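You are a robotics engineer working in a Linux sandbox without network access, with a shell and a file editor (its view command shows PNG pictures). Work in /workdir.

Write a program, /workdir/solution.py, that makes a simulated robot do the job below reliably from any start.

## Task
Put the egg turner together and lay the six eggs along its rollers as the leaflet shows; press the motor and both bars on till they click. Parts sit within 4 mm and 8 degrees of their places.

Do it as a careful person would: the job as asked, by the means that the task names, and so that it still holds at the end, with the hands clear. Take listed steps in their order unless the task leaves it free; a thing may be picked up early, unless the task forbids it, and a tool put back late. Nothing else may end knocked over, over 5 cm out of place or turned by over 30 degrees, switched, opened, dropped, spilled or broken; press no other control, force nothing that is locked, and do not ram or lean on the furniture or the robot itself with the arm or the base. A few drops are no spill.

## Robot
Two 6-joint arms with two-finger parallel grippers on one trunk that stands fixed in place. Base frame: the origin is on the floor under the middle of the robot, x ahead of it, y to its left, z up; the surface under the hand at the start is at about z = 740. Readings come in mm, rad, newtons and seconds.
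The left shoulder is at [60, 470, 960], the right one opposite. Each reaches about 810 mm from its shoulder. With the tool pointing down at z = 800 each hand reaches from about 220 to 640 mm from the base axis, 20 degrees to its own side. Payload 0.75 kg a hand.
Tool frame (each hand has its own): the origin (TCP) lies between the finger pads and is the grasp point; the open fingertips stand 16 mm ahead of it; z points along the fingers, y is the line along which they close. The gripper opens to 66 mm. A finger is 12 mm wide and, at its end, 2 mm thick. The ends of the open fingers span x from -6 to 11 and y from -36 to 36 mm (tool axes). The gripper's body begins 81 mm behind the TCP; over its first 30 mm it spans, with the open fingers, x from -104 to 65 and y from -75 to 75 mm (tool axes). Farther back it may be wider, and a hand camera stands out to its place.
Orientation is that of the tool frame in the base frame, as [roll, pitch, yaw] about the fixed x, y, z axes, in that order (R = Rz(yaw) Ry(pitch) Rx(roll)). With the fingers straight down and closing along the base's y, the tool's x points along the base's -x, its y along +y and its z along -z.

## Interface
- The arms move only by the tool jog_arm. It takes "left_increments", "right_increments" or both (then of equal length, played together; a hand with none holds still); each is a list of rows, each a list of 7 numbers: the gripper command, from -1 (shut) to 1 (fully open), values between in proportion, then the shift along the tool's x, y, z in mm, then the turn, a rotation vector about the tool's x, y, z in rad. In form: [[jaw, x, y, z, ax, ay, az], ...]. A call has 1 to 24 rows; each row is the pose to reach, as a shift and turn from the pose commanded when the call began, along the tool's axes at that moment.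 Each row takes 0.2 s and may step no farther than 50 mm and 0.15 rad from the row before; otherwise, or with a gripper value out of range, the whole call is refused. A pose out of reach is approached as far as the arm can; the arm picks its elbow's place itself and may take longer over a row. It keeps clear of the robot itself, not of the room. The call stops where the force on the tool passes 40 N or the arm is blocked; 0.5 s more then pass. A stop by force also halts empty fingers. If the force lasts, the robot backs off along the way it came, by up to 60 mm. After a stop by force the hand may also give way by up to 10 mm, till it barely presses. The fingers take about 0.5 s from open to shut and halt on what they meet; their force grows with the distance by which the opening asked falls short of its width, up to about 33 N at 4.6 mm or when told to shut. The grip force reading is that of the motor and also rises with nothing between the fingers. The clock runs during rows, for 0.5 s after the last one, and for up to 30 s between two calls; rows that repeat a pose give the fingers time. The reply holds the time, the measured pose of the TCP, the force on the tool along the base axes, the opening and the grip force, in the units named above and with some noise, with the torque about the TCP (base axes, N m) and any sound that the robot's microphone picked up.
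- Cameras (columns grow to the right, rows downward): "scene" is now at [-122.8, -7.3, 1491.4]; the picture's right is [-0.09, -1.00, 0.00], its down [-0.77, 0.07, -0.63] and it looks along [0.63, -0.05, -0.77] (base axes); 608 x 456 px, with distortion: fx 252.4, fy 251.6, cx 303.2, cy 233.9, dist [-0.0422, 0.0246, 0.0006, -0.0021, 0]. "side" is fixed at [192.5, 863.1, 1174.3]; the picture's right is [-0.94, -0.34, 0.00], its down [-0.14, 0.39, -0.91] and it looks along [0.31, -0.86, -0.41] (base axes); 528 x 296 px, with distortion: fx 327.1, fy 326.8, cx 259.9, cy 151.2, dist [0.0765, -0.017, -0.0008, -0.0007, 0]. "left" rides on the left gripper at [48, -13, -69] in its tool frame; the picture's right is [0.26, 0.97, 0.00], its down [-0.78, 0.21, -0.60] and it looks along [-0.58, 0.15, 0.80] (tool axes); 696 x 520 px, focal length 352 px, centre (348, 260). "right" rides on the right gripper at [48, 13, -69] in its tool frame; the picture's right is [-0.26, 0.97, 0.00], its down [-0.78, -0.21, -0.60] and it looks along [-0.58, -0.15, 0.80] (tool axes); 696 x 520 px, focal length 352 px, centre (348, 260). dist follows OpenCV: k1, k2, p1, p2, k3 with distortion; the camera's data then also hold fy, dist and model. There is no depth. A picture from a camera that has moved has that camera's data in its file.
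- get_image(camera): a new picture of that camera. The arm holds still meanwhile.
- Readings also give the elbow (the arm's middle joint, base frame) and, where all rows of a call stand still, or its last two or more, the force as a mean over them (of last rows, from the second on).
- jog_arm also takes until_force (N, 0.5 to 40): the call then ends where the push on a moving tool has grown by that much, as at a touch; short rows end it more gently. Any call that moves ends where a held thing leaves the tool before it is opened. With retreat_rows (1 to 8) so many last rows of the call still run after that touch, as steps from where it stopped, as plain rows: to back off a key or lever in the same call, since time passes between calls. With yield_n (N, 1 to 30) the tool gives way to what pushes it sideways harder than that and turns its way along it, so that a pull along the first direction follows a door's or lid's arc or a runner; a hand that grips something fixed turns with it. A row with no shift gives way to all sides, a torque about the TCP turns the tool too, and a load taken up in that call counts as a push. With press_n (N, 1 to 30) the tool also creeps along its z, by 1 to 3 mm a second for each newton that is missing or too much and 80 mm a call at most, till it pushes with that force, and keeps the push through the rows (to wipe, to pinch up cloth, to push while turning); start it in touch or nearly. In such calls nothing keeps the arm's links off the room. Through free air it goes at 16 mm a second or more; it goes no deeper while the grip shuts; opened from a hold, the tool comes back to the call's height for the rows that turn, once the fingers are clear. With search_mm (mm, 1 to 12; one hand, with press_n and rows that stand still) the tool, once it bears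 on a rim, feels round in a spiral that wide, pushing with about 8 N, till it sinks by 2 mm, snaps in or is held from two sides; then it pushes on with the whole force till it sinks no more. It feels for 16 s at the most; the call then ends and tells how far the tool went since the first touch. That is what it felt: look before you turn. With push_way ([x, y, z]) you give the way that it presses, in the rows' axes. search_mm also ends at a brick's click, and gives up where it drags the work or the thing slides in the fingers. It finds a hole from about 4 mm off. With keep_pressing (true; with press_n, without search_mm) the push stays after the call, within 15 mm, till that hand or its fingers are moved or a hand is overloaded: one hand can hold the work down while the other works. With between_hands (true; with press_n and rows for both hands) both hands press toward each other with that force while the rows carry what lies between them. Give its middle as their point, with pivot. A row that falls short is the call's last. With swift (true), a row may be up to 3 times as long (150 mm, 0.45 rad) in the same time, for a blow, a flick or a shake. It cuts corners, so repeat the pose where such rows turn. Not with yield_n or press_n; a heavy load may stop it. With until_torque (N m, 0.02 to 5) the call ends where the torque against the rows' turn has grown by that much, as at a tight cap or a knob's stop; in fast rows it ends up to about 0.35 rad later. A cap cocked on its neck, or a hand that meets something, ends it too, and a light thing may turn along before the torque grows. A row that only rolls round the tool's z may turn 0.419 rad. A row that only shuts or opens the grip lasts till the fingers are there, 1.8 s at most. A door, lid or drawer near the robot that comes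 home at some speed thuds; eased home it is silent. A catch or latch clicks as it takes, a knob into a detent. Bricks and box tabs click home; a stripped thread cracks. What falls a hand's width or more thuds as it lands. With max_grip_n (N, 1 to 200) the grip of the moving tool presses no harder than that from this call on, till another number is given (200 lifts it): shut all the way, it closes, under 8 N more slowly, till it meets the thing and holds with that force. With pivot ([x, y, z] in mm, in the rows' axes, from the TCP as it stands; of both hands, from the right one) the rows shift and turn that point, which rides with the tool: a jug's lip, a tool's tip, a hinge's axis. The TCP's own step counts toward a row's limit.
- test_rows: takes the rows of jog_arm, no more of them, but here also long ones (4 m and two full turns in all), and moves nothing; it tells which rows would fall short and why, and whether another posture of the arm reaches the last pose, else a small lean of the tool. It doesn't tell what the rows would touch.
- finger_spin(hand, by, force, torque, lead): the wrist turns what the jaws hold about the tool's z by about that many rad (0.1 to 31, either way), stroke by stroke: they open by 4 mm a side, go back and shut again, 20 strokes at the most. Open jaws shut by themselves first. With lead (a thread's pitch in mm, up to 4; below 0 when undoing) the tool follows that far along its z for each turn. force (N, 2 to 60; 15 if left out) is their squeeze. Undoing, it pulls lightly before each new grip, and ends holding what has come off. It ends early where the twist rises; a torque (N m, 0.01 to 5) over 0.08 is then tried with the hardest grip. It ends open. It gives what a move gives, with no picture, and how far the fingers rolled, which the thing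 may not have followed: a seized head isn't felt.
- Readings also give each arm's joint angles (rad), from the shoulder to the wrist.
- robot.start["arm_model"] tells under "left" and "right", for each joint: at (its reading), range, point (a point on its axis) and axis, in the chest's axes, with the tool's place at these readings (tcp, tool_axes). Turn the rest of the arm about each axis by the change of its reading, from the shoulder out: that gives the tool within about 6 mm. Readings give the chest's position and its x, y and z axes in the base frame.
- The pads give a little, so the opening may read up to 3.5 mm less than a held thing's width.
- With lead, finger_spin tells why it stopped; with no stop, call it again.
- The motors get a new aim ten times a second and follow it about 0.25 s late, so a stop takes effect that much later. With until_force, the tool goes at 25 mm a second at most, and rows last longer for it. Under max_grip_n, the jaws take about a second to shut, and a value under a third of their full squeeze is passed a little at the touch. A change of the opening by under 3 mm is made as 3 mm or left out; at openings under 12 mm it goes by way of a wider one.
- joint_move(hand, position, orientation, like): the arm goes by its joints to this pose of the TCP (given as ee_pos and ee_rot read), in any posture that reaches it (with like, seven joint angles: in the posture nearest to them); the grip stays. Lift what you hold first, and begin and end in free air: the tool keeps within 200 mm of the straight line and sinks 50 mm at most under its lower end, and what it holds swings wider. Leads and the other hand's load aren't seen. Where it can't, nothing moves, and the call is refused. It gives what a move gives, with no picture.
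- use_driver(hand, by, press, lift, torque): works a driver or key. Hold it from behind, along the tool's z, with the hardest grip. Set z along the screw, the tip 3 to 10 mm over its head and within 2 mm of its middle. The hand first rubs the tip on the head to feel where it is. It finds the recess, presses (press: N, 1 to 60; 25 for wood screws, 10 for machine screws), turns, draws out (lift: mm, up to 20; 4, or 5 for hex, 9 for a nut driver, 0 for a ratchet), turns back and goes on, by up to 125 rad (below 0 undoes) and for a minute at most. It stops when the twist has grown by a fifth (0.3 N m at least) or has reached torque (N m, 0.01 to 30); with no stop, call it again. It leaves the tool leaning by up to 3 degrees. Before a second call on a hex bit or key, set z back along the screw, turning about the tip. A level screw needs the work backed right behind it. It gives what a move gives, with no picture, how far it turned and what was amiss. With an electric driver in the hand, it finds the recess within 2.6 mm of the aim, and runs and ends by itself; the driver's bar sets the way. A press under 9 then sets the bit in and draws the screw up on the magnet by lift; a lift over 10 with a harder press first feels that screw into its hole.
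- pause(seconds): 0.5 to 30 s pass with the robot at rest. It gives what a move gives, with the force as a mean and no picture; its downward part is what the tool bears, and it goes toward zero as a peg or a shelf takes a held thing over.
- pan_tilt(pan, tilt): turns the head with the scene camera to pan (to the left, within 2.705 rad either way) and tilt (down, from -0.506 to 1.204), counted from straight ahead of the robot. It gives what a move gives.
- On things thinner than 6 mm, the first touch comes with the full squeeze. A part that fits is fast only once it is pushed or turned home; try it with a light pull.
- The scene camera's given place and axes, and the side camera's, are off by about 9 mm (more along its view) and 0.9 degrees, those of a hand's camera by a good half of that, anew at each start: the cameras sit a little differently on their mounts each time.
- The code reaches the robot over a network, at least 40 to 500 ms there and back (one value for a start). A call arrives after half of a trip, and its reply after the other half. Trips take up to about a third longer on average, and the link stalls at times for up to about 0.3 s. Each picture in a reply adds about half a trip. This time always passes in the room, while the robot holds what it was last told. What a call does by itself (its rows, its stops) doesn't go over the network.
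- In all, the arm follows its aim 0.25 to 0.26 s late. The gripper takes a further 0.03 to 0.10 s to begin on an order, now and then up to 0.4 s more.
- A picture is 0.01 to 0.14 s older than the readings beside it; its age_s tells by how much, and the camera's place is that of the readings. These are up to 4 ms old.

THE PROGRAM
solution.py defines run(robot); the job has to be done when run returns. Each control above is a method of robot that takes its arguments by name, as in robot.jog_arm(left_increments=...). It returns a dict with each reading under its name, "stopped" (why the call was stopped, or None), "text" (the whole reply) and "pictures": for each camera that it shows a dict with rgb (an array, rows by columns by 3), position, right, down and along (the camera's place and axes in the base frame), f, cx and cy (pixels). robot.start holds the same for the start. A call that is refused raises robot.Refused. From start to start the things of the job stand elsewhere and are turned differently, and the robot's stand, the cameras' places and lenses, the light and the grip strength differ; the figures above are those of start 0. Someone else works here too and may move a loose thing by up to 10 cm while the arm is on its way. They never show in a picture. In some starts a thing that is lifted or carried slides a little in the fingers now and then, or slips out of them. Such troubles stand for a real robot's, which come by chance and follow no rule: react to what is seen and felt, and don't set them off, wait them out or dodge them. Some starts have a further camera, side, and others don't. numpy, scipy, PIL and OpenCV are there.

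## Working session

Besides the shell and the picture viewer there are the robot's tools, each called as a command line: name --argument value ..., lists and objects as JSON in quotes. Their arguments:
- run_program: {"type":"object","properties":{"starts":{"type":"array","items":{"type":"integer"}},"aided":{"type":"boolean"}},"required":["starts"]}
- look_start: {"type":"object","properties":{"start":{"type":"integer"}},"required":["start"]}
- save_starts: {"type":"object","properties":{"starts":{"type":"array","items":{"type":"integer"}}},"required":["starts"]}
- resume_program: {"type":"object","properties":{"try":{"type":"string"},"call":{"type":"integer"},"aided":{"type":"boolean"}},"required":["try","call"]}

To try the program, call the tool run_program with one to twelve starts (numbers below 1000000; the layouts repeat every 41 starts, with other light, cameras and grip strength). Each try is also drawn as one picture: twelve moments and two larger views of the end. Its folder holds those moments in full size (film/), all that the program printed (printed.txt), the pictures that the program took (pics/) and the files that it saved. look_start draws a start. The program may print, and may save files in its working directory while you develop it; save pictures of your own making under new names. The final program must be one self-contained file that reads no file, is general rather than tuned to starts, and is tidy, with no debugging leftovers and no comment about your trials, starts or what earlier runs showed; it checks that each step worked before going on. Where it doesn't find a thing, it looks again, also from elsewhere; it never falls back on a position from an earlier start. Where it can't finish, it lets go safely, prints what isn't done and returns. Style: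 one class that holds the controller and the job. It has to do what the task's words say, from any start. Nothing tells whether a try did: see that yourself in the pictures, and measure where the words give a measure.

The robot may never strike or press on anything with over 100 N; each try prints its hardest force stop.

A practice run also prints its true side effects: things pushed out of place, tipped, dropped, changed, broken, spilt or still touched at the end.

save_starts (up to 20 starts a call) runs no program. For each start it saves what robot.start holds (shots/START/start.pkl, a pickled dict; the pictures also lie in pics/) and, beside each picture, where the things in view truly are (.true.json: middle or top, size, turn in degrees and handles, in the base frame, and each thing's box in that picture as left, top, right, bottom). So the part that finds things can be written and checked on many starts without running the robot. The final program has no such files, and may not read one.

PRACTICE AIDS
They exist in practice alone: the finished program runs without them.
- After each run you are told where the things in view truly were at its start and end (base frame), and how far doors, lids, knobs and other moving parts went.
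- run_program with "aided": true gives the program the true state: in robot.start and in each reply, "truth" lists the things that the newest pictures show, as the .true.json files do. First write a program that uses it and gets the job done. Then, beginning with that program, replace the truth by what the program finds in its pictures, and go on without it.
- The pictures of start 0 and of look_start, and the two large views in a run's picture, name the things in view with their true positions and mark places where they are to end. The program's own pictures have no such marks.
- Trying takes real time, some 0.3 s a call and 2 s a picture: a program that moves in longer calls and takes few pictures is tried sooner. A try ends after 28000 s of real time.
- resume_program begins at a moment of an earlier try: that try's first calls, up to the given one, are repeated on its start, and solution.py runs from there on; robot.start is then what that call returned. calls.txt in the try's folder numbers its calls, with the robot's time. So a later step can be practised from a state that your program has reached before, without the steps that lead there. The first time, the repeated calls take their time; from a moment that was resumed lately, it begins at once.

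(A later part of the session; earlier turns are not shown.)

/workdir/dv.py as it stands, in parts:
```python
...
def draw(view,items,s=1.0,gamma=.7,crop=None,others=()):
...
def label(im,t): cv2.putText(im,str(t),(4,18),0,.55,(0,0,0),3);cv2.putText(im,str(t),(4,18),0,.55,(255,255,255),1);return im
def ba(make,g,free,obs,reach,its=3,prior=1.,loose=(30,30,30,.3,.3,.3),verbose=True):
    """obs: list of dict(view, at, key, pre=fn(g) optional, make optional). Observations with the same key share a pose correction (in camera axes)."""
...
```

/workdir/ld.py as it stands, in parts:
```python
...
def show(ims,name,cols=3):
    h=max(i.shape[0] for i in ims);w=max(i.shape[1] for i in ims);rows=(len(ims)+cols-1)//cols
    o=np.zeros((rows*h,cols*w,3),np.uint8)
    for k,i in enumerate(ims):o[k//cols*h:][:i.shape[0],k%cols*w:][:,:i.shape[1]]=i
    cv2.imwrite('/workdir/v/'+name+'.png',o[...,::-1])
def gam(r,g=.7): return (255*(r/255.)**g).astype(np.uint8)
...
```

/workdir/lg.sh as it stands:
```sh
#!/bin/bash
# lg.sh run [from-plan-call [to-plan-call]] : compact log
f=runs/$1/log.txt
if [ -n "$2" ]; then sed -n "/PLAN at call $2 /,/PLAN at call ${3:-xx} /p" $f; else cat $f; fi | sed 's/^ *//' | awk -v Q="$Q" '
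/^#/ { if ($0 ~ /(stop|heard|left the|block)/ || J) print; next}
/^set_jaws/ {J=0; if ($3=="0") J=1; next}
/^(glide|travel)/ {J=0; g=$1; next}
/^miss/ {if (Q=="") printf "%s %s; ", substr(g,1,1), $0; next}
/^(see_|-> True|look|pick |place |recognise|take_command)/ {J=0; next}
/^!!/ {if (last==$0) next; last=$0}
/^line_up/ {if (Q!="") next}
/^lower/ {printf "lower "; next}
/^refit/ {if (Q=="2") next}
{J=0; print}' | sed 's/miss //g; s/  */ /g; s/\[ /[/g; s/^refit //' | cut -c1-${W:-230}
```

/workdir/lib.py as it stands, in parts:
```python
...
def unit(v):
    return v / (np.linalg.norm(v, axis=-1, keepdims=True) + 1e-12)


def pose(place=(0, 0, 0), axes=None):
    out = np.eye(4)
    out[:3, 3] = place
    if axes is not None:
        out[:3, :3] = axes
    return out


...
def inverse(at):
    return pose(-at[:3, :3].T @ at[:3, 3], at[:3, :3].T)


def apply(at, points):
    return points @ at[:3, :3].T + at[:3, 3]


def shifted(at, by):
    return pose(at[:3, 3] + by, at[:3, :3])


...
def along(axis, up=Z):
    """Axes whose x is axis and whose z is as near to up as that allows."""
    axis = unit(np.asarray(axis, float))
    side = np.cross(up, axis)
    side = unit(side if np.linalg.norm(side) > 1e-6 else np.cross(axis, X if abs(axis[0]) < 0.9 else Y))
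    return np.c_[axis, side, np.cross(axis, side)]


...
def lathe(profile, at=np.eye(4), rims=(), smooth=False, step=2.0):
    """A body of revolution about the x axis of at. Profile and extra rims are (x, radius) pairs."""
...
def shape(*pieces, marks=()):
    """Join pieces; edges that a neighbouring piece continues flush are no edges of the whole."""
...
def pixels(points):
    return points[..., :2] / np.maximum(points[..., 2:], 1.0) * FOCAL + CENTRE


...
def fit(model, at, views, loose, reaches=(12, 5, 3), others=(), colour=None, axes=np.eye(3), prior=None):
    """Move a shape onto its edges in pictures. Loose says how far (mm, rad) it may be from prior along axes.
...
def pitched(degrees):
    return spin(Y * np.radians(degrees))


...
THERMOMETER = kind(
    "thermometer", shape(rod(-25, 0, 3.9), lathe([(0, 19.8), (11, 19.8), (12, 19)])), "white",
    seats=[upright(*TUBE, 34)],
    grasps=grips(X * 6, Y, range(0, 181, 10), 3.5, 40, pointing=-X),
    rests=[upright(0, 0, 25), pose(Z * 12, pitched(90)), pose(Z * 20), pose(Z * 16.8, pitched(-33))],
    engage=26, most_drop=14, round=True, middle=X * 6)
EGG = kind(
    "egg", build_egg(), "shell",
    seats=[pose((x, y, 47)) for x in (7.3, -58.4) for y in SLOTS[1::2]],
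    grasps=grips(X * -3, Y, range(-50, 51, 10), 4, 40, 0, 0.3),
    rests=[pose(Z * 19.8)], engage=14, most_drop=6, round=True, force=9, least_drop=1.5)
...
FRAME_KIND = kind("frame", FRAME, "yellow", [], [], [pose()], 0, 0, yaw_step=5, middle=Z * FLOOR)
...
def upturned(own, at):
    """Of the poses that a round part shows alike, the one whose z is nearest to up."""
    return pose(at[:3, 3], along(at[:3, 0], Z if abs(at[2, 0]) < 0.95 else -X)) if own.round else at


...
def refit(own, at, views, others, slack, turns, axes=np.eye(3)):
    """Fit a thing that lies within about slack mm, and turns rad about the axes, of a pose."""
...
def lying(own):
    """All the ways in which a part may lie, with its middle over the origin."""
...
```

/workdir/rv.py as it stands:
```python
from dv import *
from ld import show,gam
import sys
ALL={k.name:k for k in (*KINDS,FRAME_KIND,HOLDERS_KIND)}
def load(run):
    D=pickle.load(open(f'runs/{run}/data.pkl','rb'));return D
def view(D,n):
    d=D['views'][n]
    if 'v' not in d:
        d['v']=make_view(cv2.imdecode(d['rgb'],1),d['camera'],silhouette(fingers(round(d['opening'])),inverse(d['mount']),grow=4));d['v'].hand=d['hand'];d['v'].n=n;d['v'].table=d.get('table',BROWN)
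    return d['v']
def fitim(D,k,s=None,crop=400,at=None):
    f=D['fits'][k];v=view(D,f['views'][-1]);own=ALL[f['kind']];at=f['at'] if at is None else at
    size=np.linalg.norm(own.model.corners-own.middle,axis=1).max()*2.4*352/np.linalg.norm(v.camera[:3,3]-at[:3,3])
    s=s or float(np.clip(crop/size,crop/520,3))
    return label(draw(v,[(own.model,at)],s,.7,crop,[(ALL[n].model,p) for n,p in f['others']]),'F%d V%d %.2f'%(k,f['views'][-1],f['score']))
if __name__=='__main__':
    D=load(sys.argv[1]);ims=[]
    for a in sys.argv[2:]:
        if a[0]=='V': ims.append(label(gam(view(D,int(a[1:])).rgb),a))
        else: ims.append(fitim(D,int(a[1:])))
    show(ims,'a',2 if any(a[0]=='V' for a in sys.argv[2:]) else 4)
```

View /workdir/runs/023_start0/film.png

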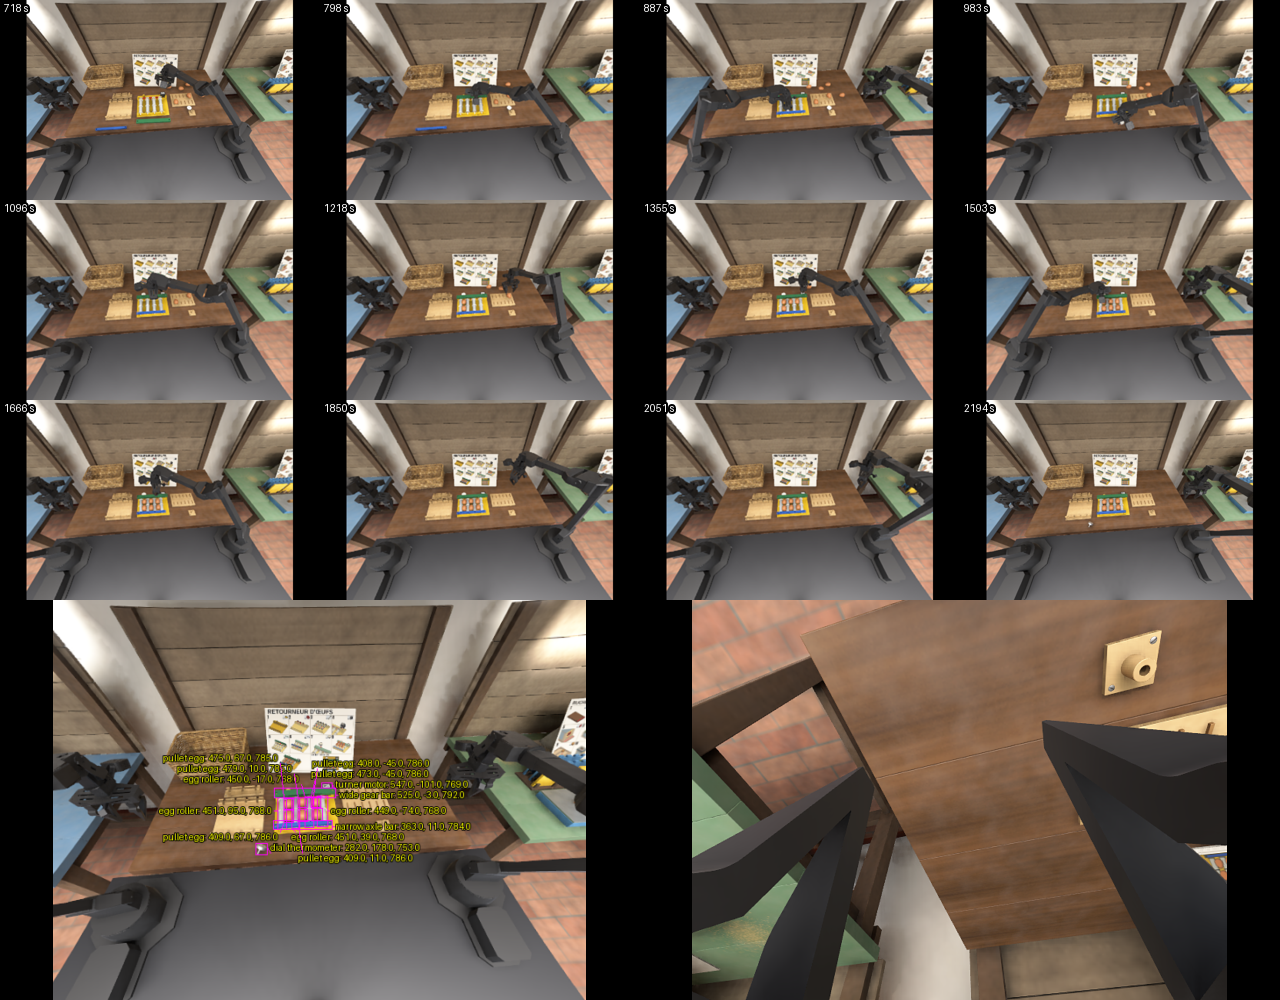

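```bash
cd /workdir && Q=1 W=150 ./lg.sh 023_start0 500 747 | grep -E "thermo|egg|inspect" | cut -c1-120 | grep -v PLAN
```

```text
F35 thermometer V21 s0.75 n138 [0.7 -3.5 -1.7] [-0.5 -1.1 0. ]
F36 thermometer V21 s0.75 n138 [0.7 -3.5 -1.7] [-0.5 -1.1 0. ]
F37 thermometer V22 s0.65 n268 [-0.2 -0.1 -0.7] [-1.1 -1.1 0.1]
F38 thermometer V23 s0.85 n114 [0. -0.5 -0.3] [0.4 -2.2 0. ]
F40 thermometer V24 s0.87 n114 [-0.1 0. -0.1] [0.3 0.4 -0. ]
F42 thermometer V25 s0.82 n99 [-0. 0.3 1.2] [0.5 1.6 -0. ]
F45 thermometer V26 s0.84 n139 [-0.5 1.4 1.2] [2.6 3.1 0. ]
inspect (t=1069)
F47 thermometer V27 s0.88 n103 [0. -0.3 -2.6] [-1.4 0.8 0.1]
F48 egg V28 s1.00 n64 [0.7 -0.4 2.2] [0.5 -0. 0.5]
F49 egg V28 s1.00 n64 [0.7 -0.4 2.2] [0.5 -0. 0.5]
F50 egg V29 s1.00 n134 [0.1 -0.4 1.2] [0.3 -0. 0. ]
F51 egg V30 s0.84 n51 [0.4 0. 1. ] [-0. -2. -0.7]
F53 egg V31 s0.92 n52 [0.1 0.2 -0.6] [0. -1.3 -0.6]
F56 egg V32 s0.97 n70 [2. 1.2 -3. ] [0.1 4.7 2.8]
F58 egg V33 s0.99 n70 [0.4 -0.2 -0.4] [-0. -1.1 0.7]
F59 egg V33 s0.99 n70 [0.4 -0.2 -0.4] [-0. -1.1 0.7]
F60 egg V34 s0.97 n138 [-0. 0.2 -0.9] [-0. -0.5 0. ]
F61 egg V35 s0.96 n49 [1. 0.1 0.8] [-0. -1.4 -0.2]
F63 egg V36 s0.88 n48 [0. -0.3 0.5] [-0. -0.9 -0.5]
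F66 egg V37 s1.00 n68 [-0.1 -0.1 0. ] [-0. -2.2 -0.2]
F68 egg V38 s0.97 n64 [4.7 2.6 3.4] [0.4 -0.9 -23. ]
F69 egg V38 s0.97 n64 [4.7 2.6 3.4] [0.4 -0.9 -23. ]
F70 egg V39 s0.98 n128 [0.2 -0.1 -0.6] [-0.6 2.3 -0.8]
F71 egg V40 s1.00 n42 [-0.5 0.3 -0.2] [0. 2.9 -0.3]
F73 egg V41 s0.98 n47 [0.1 0. -0.3] [0. 1.8 0.1]
F76 egg V42 s1.00 n68 [-0. 0.4 -0.2] [-0. -0.2 -0.5]
F78 egg V43 s1.00 n64 [0.1 0.2 1.7] [0.2 -0.1 -0.8]
F79 egg V43 s1.00 n64 [0.1 0.2 1.7] [0.2 -0.1 -0.8]
F80 egg V44 s1.00 n124 [-0.4 -0.1 1.2] [0.8 -0.1 -0. ]
F81 egg V45 s0.97 n39 [-0.7 0. 2.2] [0.1 2.7 0.3]
F83 egg V46 s0.98 n43 [0. 0.1 -0.3] [0. 0.8 0.4]
F86 egg V47 s1.00 n64 [0. 0.1 -0.7] [0. 1.6 -1. ]
F87 egg V48 s1.00 n68 [-0.7 1. 3.3] [0.1 -0. 0.4]
F88 egg V48 s1.00 n68 [-0.7 1. 3.3] [0.1 -0. 0.4]
F89 egg V49 s0.99 n132 [-0.3 0. 1.5] [0.8 0. -0.1]
F90 egg V50 s0.98 n42 [-0.5 0.3 4.1] [0. 1.9 -0.1]
F92 egg V51 s0.95 n42 [0.1 -0. 0.2] [0. 1.5 0.3]
F95 egg V52 s1.00 n68 [0.6 -0. 0.9] [-0. -0.8 -0.4]
F96 egg V53 s0.96 n70 [-0.1 0.3 0.9] [-2.4 -0.5 -2.8]
F97 egg V53 s0.96 n70 [-0.1 0.3 0.9] [-2.4 -0.5 -2.8]
F98 egg V54 s0.96 n138 [-0.3 0.1 0.8] [-2.5 -0.2 -0.9]
F99 egg V55 s1.00 n43 [-0.3 0.4 -0.1] [-0. -1.3 0.8]
F101 egg V56 s0.93 n43 [0. -0. 0.3] [0.1 1.5 0.4]
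F104 egg V57 s1.00 n64 [0.5 -0.2 0.9] [0. 0.4 0.4]
inspect (t=1450)
F106 egg V58 s1.00 n37 [-1.4 -0.5 0.7] [0. -0.8 1.1]
F107 egg V58 s0.97 n66 [-1.1 -0.6 0.4] [-0. -2.2 -1.1]
F108 egg V58 s1.00 n53 [-0.8 0.1 -1. ] [-0. -1.1 0.3]
F109 egg V58 s0.85 n54 [1.9 -0. -2.6] [0.2 5.9 -1.8]
F110 egg V58 s0.94 n52 [0.4 -0.3 -1.2] [-0. 4.4 1.4]
F111 egg V58 s0.95 n42 [-0.6 -0.7 -0.2] [0.1 0.9 -1.5]
F112 thermometer V58 s0.93 n120 [3.2 1.5 0.4] [0.5 2.6 0.1]
F114 thermometer V59 s0.81 n139 [-1.1 -0.6 -4.7] [-1.3 -4.9 -0.1]
F115 thermometer V59 s0.81 n139 [-1.1 -0.6 -4.7] [-1.3 -4.9 -0.1]
F116 thermometer V60 s0.70 n264 [1.2 -0.8 5.7] [-3.9 -5.3 0. ]
!! the fingers met something beside the thermometer
```

```bash
cd /workdir && python rv.py 023_start0 F35 F37 F38 F45 F47 F112 F114 F116 F50 F53 F56 F109
```

```text
(no output)
```

View /workdir/v/a.png

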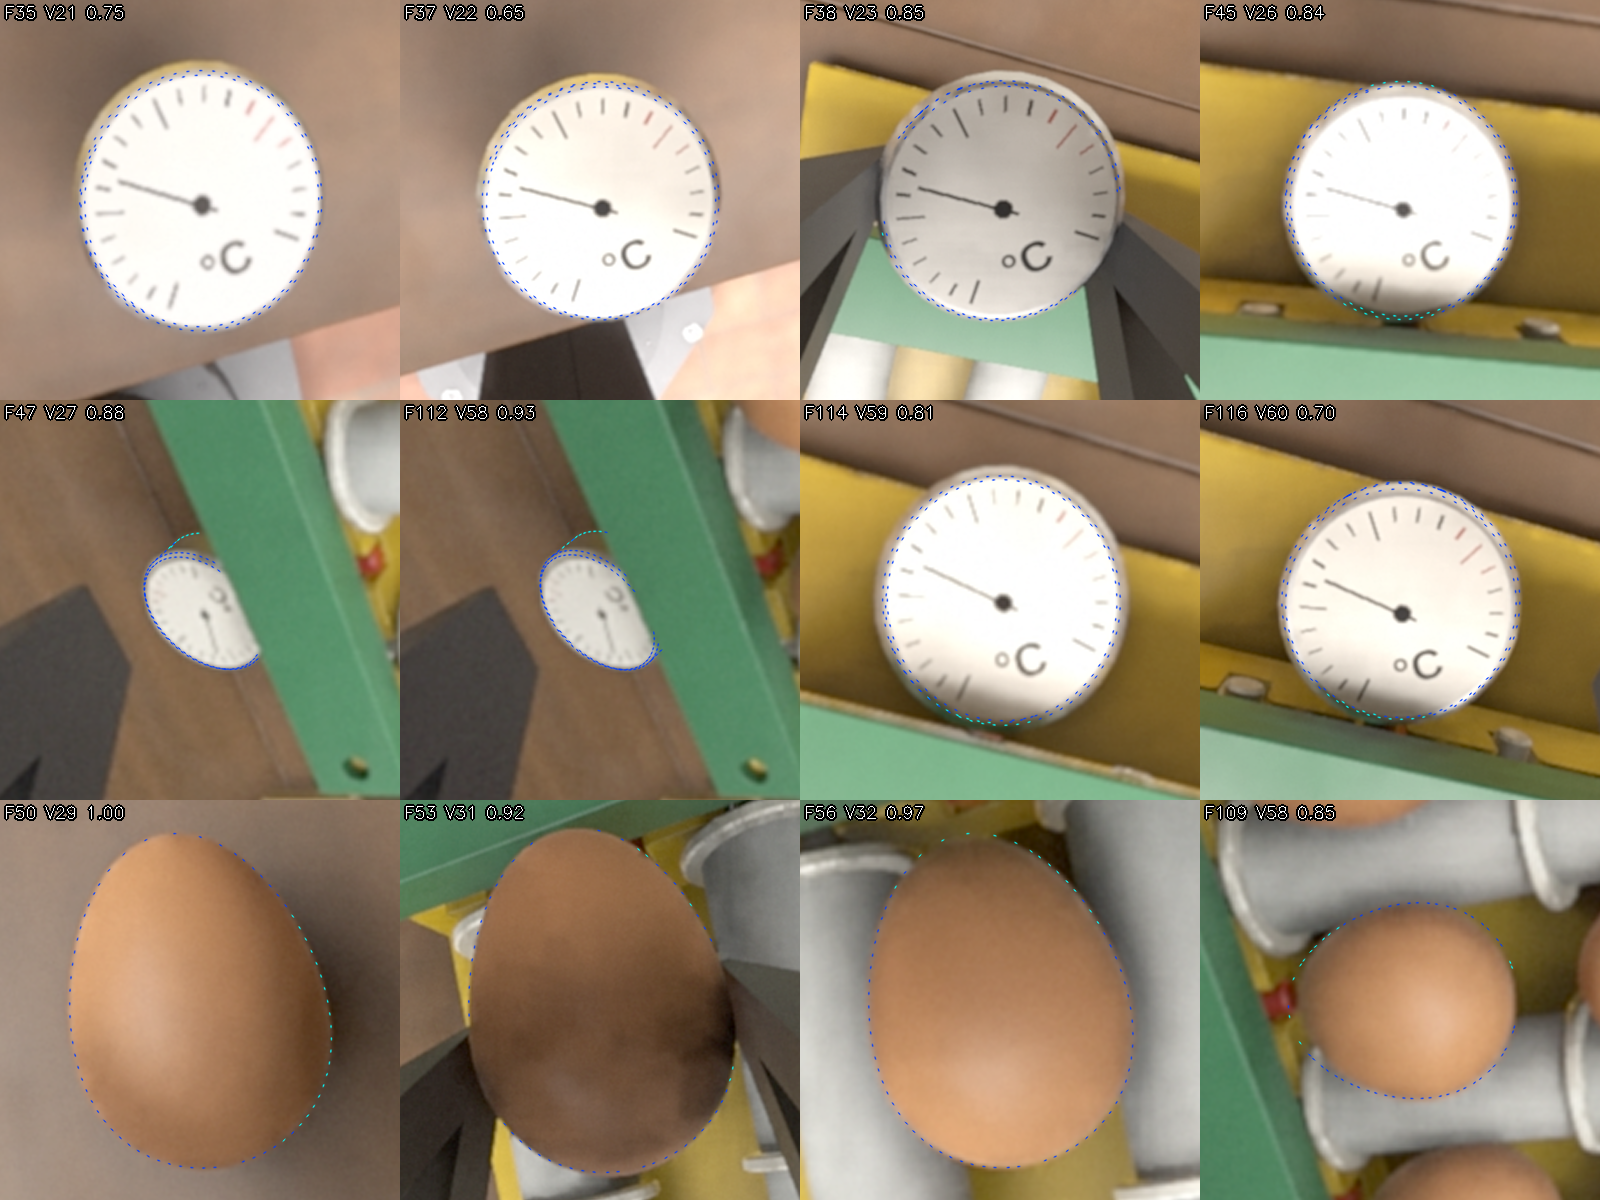

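```bash
cd /workdir && cat > eg.py <<'E'
from rv import *
D=load(sys.argv[1]);groups=[[int(x) for x in a.split(',')] for a in sys.argv[2:]]
for g in groups:
    vs=[view(D,n) for n in g];th=D['views'][g[-1]]['things'];F=th[0]['at']
    print(g)
    for t in th:
        if t['kind']=='egg' and np.linalg.norm(t['at'][:2,3]-F[:2,3])<130 and t['at'][2,3]<800:
            oth=[(ALL[o['kind']].model,o['at']) for o in th if o is not t]
            k=np.argmin([np.linalg.norm((F@s)[:3,3]-t['at'][:3,3]) for s in EGG.seats])
            rs=[fit(EGG.model,F@EGG.seats[k]@pose(axes=pitched(p)),vs,(5,2,1 if len(vs)<2 else 3,.01,.5,.2),(10,5,3,3),oth) for p in (-20,0,20,40)]
            r=max(rs,key=lambda r:r.score);a=inverse(F)@r.at
            if r.count>15: print('  ',k,a[:3,3].round(1),'down %.0f yaw %.0f'%(np.degrees(-np.arcsin(a[2,0])),np.degrees(np.arctan2(a[1,0],a[0,0]))),'%.2f'%r.score,r.count)
E
grep -nE "look V|survey|inspect" runs/023_start0/log.txt | awk '{print $2,$3}' | tr '\n' ' ' | sed 's/look //g' | cut -c200-900; echo; python eg.py 023_start0 32 37 42 47 52 57 58
```

```text
45 V46 V47 V48 V49 V50 V51 V52 V53 V54 V55 V56 V57 (t=1450)  V58 V59 V60 V61 V62 V63 V64 V65 V66 V67 V68 V69 V70 V71 V72 V73 V74 (t=1636)  V75 V76 V77 V78 V79 V80 (t=1726)  V81 (t=1752)  V82 V83 V84 V85 V86 V87 V88 V89 V90 V91 V92 V93 (t=1836)  V94 (t=1844)  V95 V96 V97 V98 V99 V100 V101 V102 V103 V104 V105 V106 (t=1940)  V107 (t=1968)  V108 (t=1974)  V109 V110 V111 V112 V113 V114 V115 V116 V117 V118 V119 V120 V121 V122 V123 V124 V125 V126 V127 V128 V129 V130 V131 V132 

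[32]
   2 [ 9.2 70.9 45.8] down 14 yaw 5 1.00 64
[37]
   2 [10.3 70.2 47.1] down -22 yaw 1 1.00 29
   5 [-58.8  69.9  47. ] down -15 yaw -2 0.96 68
[42]
   1 [ 7.2 14.3 47.1] down -6 yaw -2 1.00 64
   2 [ 9.7 70.7 46.7] down 11 yaw 4 0.92 62
   5 [-58.6  70.5  46.8] down 6 yaw 3 1.00 64
[47]
   0 [  7.4 -41.9  46.5] down 1 yaw -1 1.00 64
   1 [ 8.6 14.1 46.8] down 2 yaw -5 0.98 57
   2 [10.6 69.7 46.4] down 1 yaw -5 0.98 61
[52]
   4 [-57.8  14.1  46.8] down 5 yaw -0 0.92 64
   1 [10.2 14.7 47.1] down -17 yaw 2 1.00 28
   2 [10.2 70.4 46.7] down -9 yaw -6 0.98 46
   5 [-58.5  70.5  46.8] down 9 yaw 3 0.91 53
[57]
   3 [-58.6 -42.5  45.8] down 25 yaw -3 0.88 68
   4 [-58.5  13.9  46.6] down 32 yaw 5 0.77 52
   0 [  5.8 -41.7  47. ] down -22 yaw 1 1.00 30
   1 [10.1 13.9 46.6] down 14 yaw -3 0.97 40
   2 [ 7.8 69.1 46.7] down 43 yaw 10 1.00 16
   5 [-58.1  70.3  46.8] down -2 yaw -3 0.96 48
[58]
   3 [-58.8 -42.1  47.2] down -28 yaw -2 1.00 33
   4 [-57.7  13.8  47. ] down 4 yaw 1 0.95 66
   0 [  6.3 -42.3  46.7] down 1 yaw -1 1.00 49
   1 [ 9.6 13.4 46.6] down 22 yaw -0 0.96 48
   2 [ 9.9 69.5 46.9] down 12 yaw 5 0.94 51
   5 [-58.3  69.7  47. ] down 2 yaw 0 0.98 42
```

```bash
cd /workdir && cat > eg.py <<'E'
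from rv import *
D=load(sys.argv[1]);groups=[[int(x) for x in a.split(',')] for a in sys.argv[2:]]
for g in groups:
    vs=[view(D,n) for n in g];th=D['views'][g[0]]['things'];F=th[0]['at']
    for v in vs:
        r=refit(FRAME_KIND,F,[v],[(ALL[o['kind']].model,o['at']) for o in th[2:]],5,(.01,.01,.02))
        if r.score>.65 and r.count>100: v.camera=F@inverse(r.at)@v.camera
    print(g);items=[]
    for k,s in enumerate(EGG.seats):
        oth=[(ALL[o['kind']].model,o['at']) for o in th if np.linalg.norm((F@s)[:3,3]-o['at'][:3,3])>12]
        rs=[fit(EGG.model,F@s@pose(axes=pitched(p)),vs,(5,2,3,.01,.5,.2),(8,5,3,3),oth) for p in (-20,0,20,40)]
        r=max(rs,key=lambda r:r.score);a=inverse(F)@r.at;items.append((EGG.model,r.at))
        if r.count>15: print('  ',k,a[:3,3].round(1),'down %.0f yaw %.0f'%(np.degrees(-np.arcsin(a[2,0])),np.degrees(np.arctan2(a[1,0],a[0,0]))),'%.2f'%r.score,r.count)
    t=[o for o in th if o['kind']=='thermometer']
show([draw(v,items,2.2,.7,560) for v in vs[:3]],'a',3)
E
python eg.py 023_start0 94,95,96,97,101,102,103  81,83,90,82,84,88,89
```

```text
[94, 95, 96, 97, 101, 102, 103]
   0 [  6.2 -43.3  45.8] down -0 yaw -1 0.89 431
   1 [12.8 12.7 44.2] down 23 yaw -2 0.85 295
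   2 [ 7.6 69.4 44.7] down 10 yaw -0 0.93 389
   3 [-58.6 -43.6  45.2] down -2 yaw 4 0.85 356
   4 [-57.8  12.6  45.1] down -3 yaw 1 0.89 400
   5 [-57.8  69.2  45. ] down 1 yaw -1 0.93 330
[81, 83, 90, 82, 84, 88, 89]
   0 [  5.7 -41.8  46.5] down 1 yaw -2 0.88 448
   1 [12.5 13.7 45.5] down 24 yaw -1 0.84 375
   2 [ 7.4 70.  46.1] down 11 yaw -1 0.91 411
   3 [-58.6 -41.7  47.1] down 3 yaw -1 0.90 378
   4 [-57.9  13.9  47.4] down 2 yaw -0 0.92 424
   5 [-57.8  69.9  46.7] down 0 yaw 0 0.95 349
```

View /workdir/v/a.png

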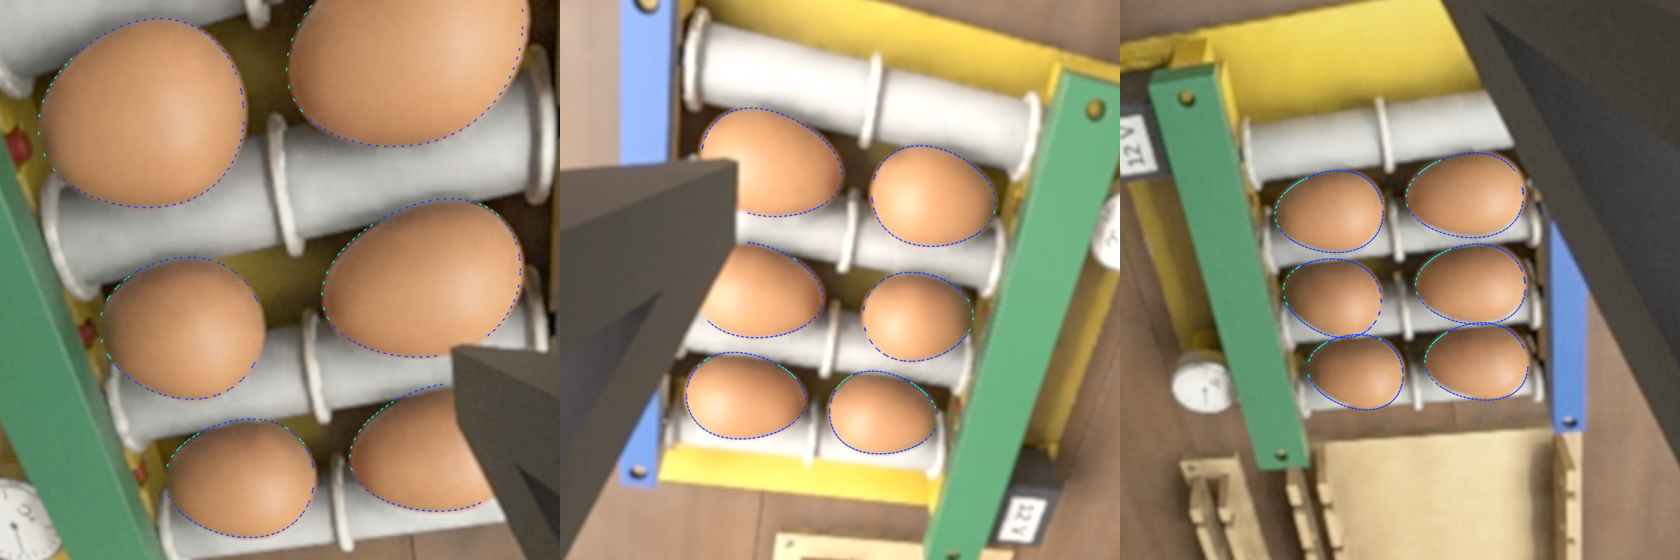

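```bash
cd /workdir && ls shots/0/pics; python - <<'E'
import json,glob,collections
d=json.load(open(glob.glob('shots/0/pics/*scene*.true.json')[0]))
L=d if isinstance(d,list) else [v for v in d.values() if isinstance(v,list)][0]
for t in L:
    if 'egg' in str(t) and 'roller' not in str(t) or 'therm' in str(t): print(t)
c=collections.Counter()
for f in glob.glob('shots/*/pics/*scene*.true.json'):
    d=json.load(open(f));L=d if isinstance(d,list) else [v for v in d.values() if isinstance(v,list)][0]
    for t in L:
        if 'pullet' in str(t): c[(t['middle'][2],str(t['size']))]+=1
print(sorted(c.items()))
E
```

```text
000_left.json
000_left.png
000_left.true.json
000_right.json
000_right.png
000_right.true.json
000_scene.json
000_scene.png
000_scene.true.json
000_side.json
000_side.png
000_side.true.json
{'name': 'dial thermometer', 'centre': [387.0, -300.0, 758.0], 'size': [40.0, 40.0, 37.0], 'yaw': 163.0, 'tilt': 0, 'foot_top_z': [740.0, 777.0], 'box': [365, 242, 377, 252]}
{'name': 'pullet egg', 'centre': [469.0, -204.0, 768.0], 'size': [39.0, 53.0, 39.0], 'yaw': -90.0, 'tilt': 0, 'foot_top_z': [748.0, 787.0], 'box': [335, 225, 346, 238]}
{'name': 'pullet egg', 'centre': [634.0, -286.0, 760.0], 'size': [39.0, 53.0, 39.0], 'yaw': 170.0, 'tilt': 0, 'foot_top_z': [740.0, 779.0], 'box': [347, 197, 359, 206]}
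{'name': 'pullet egg', 'centre': [527.0, -336.0, 767.0], 'size': [39.0, 53.0, 39.0], 'yaw': 108.0, 'tilt': 16, 'foot_top_z': [739.0, 795.0], 'box': [365, 212, 376, 225]}
{'name': 'pullet egg', 'centre': [689.0, -367.0, 760.0], 'size': [39.0, 53.0, 39.0], 'yaw': 3.0, 'tilt': 0, 'foot_top_z': [740.0, 779.0], 'box': [362, 188, 374, 197]}
{'name': 'pullet egg', 'centre': [670.0, -171.0, 759.0], 'size': [39.0, 53.0, 39.0], 'yaw': 152.0, 'tilt': 112, 'foot_top_z': [728.0, 790.0]}
{'name': 'pullet egg', 'centre': [533.0, -462.0, 760.0], 'size': [39.0, 53.0, 39.0], 'yaw': -1.0, 'tilt': 0, 'foot_top_z': [740.0, 779.0], 'box': [393, 211, 407, 221]}Traceback (most recent call last):
  File "<stdin>", line 10, in <module>
KeyError: 'middle'
```

```bash
cd /workdir && cat > tp.py <<'E'
import numpy as np
def egg_pitch(t):
    h=t['foot_top_z'][1]-t['foot_top_z'][0];c=abs(np.cos(np.radians(t['tilt'])));s=np.sqrt(1-c*c)
    p=np.linspace(0,min(s,.7),300);H=39.4*(c+np.sqrt(np.maximum(s*s-p*p,0)))+53*p
    k=np.argmax(H);return round(float(np.degrees(np.arcsin(p[np.argmin(abs(H[:k+1]-h))]))))
E
python - <<'E'
import json,glob,collections
from tp import *
c=collections.Counter();th=collections.Counter()
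for f in glob.glob('shots/*/pics/*scene*.true.json'):
    d=json.load(open(f));L=d if isinstance(d,list) else [v for v in d.values() if isinstance(v,list)][0]
    for t in L:
        if 'pullet' in t['name']: c[(int(t['centre'][2]),'t0' if t['tilt']==0 else egg_pitch(t))]+=1
        if 'therm' in t['name']: th[(int(t['centre'][2]),t['tilt'])]+=1
print(sorted(c.items(),key=str));print(sorted(th.items()))
E
```

```text
[((759, 11), 1), ((759, 13), 19), ((759, 14), 4), ((759, 15), 1), ((759, 4), 6), ((760, 't0'), 168), ((760, 1), 1), ((760, 10), 1), ((761, 3), 1), ((762, 8), 1), ((767, 12), 1), ((767, 13), 5), ((767, 14), 1), ((767, 4), 3), ((767, 5), 1), ((768, 't0'), 21), ((768, 0), 2), ((768, 1), 1), ((768, 3), 1), ((769, 2), 1)]
[((758, 0), 27), ((758, 180), 1), ((760, 90), 1), ((766, 0), 10), ((771, 0), 1)]
```

```bash
cd /workdir
python - <<'E'
from rv import *
D=load('023_start0');ims=[]
for n in (15,16,21,23,26,131,132,129):
    v=view(D,n);t=[t for t in D['views'][n]['things'] if t['kind']=='thermometer'][0]
    p=np.array([288,175,753.]) if n>130 else apply(t['at'],X*4)
    a=apply(inverse(v.camera),p);u=pixels(a);r=int(36*352/a[2])
    M=np.array([[200/r,0,200-u[0]*200/r],[0,200/r,200-u[1]*200/r]])
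    ims.append(label(cv2.warpAffine(gam(v.rgb,.85),M,(400,400),flags=cv2.INTER_CUBIC),n))
show(ims,'a',4)
E
```

```text
(no output)
```

View /workdir/v/a.png

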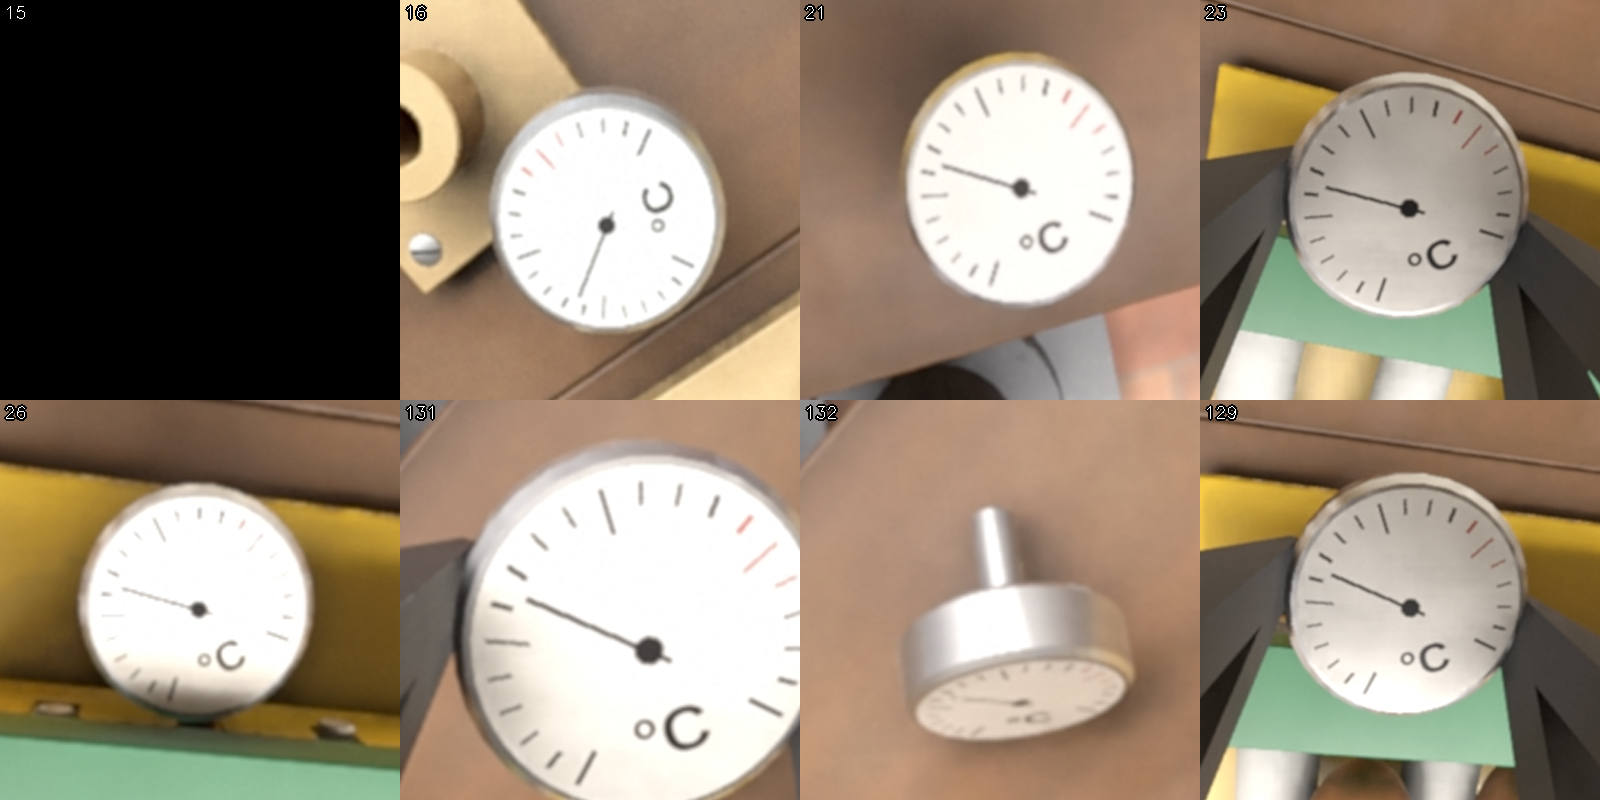

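```bash
cd /workdir && cat > tf.py <<'E'
from rv import *
D=load('023_start0')
def make(g):
    return shape(lathe([(-g['L'],g['rs']-1),(-g['L']+1,g['rs']),(0,g['rs'])],smooth=True,rims=[(-g['L'],g['rs']-1)]),
      lathe([(0,20),(12-g['ch'],20),(12,g['rf'])],smooth=True,rims=[(0,20),(12,g['rf']),(12,g['hub'])]))
g=dict(L=25,rs=3.9,ch=1.5,rf=18.4,hub=1.5)
obs=[]
for f in D['fits']:
    if f['kind']=='thermometer' and f['views'][-1] in (16,17,18,21,22,23,26,59,60,129,131) and not any(o['key']==f['views'][-1] for o in obs):
        v=view(D,f['views'][-1]);m=make(g);ax=upturned(THERMOMETER,f['at'])[:3,:3]
        at=pose(f['at'][:3,3],along(Z,-X))
        r=max((fit(m,shifted(at,unit(v.camera[:3,3]-at[:3,3])*d),[v],(3,3,3,.01,.02,.02),(6,3,3)) for d in (-6,-3,0,3,6)),key=lambda r:r.score)
        obs.append(dict(view=v,at=r.at,key=f['views'][-1]));print(f['views'][-1],round(r.score,2),r.at[:3,3])
v=view(D,132)
rs=[fit(make(g),shifted(a,[288,175,0]),[v],(10,10,4,.01,.3,.3),(20,10,5,3)) for a in lying(THERMOMETER)]
r=max(rs,key=lambda r:r.score);print(r.score,r.at)
obs.append(dict(view=v,at=r.at,key=132))
for k in (3,3,2): g=ba(make,g,list(g),obs,k,loose=(3,3,3,.02,.02,.02))
for o in obs: print(o['key'],round(o['score'],2),o['at'][:3,3],o['at'][:3,0])
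show([draw(o['view'],[(make(g),o['at'])],2.2,.85,400) for o in obs[-8:]],'a',4)
E
python tf.py
```

```text
16 0.89 [ 389.18 -302.35  766.4 ]
17 0.93 [ 389.41 -301.93  765.45]
18 0.86 [278.8  -60.48 831.12]
21 0.81 [279.72 -63.74 770.11]
22 0.81 [279.93 -64.01 769.53]
23 0.94 [569.5   70.07 842.69]
26 0.84 [567.84  69.88 780.21]
59 0.84 [567.56  69.8  775.4 ]
60 0.69 [568.37  69.55 780.09]
129 0.82 [569.44  64.58 839.87]
131 0.85 [284.16 182.3  802.56]
0.5162256999126477 [[  0.73   0.62  -0.29 289.06]
 [ -0.64   0.77   0.03 176.54]
 [  0.24   0.17   0.96 759.34]
 [  0.     0.     0.     1.  ]]
3 0.843 {'L': 25.0, 'rs': 4.4, 'ch': 1.51, 'rf': 18.31, 'hub': 1.26}
3 0.857 {'L': 25.0, 'rs': 4.54, 'ch': 1.52, 'rf': 18.25, 'hub': 1.26}
2 0.861 {'L': 25.0, 'rs': 4.55, 'ch': 1.53, 'rf': 18.22, 'hub': 1.26}
16 0.9 [ 389.16 -302.5   766.99] [-0.01  0.03  1.  ]
17 0.96 [ 389.15 -302.2   766.48] [0.02 0.01 1.  ]
18 0.89 [278.58 -60.52 831.19] [0.08 0.01 1.  ]
21 0.91 [279.94 -63.78 771.39] [-0.01  0.02  1.  ]
22 0.86 [279.87 -63.99 770.39] [0.06 0.   1.  ]
23 0.94 [569.59  70.14 843.38] [-0.01 -0.    1.  ]
26 0.91 [568.21  69.55 782.01] [-0.04  0.04  1.  ]
59 0.92 [566.84  70.07 778.19] [ 0.05 -0.01  1.  ]
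60 0.75 [568.38  69.45 780.59] [0.02 0.02 1.  ]
129 0.82 [569.8   64.69 840.89] [-0.04 -0.    1.  ]
131 0.87 [284.06 182.24 803.12] [0.01 0.02 1.  ]
132 0.61 [288.84 177.52 758.  ] [ 0.73 -0.66  0.19]
```

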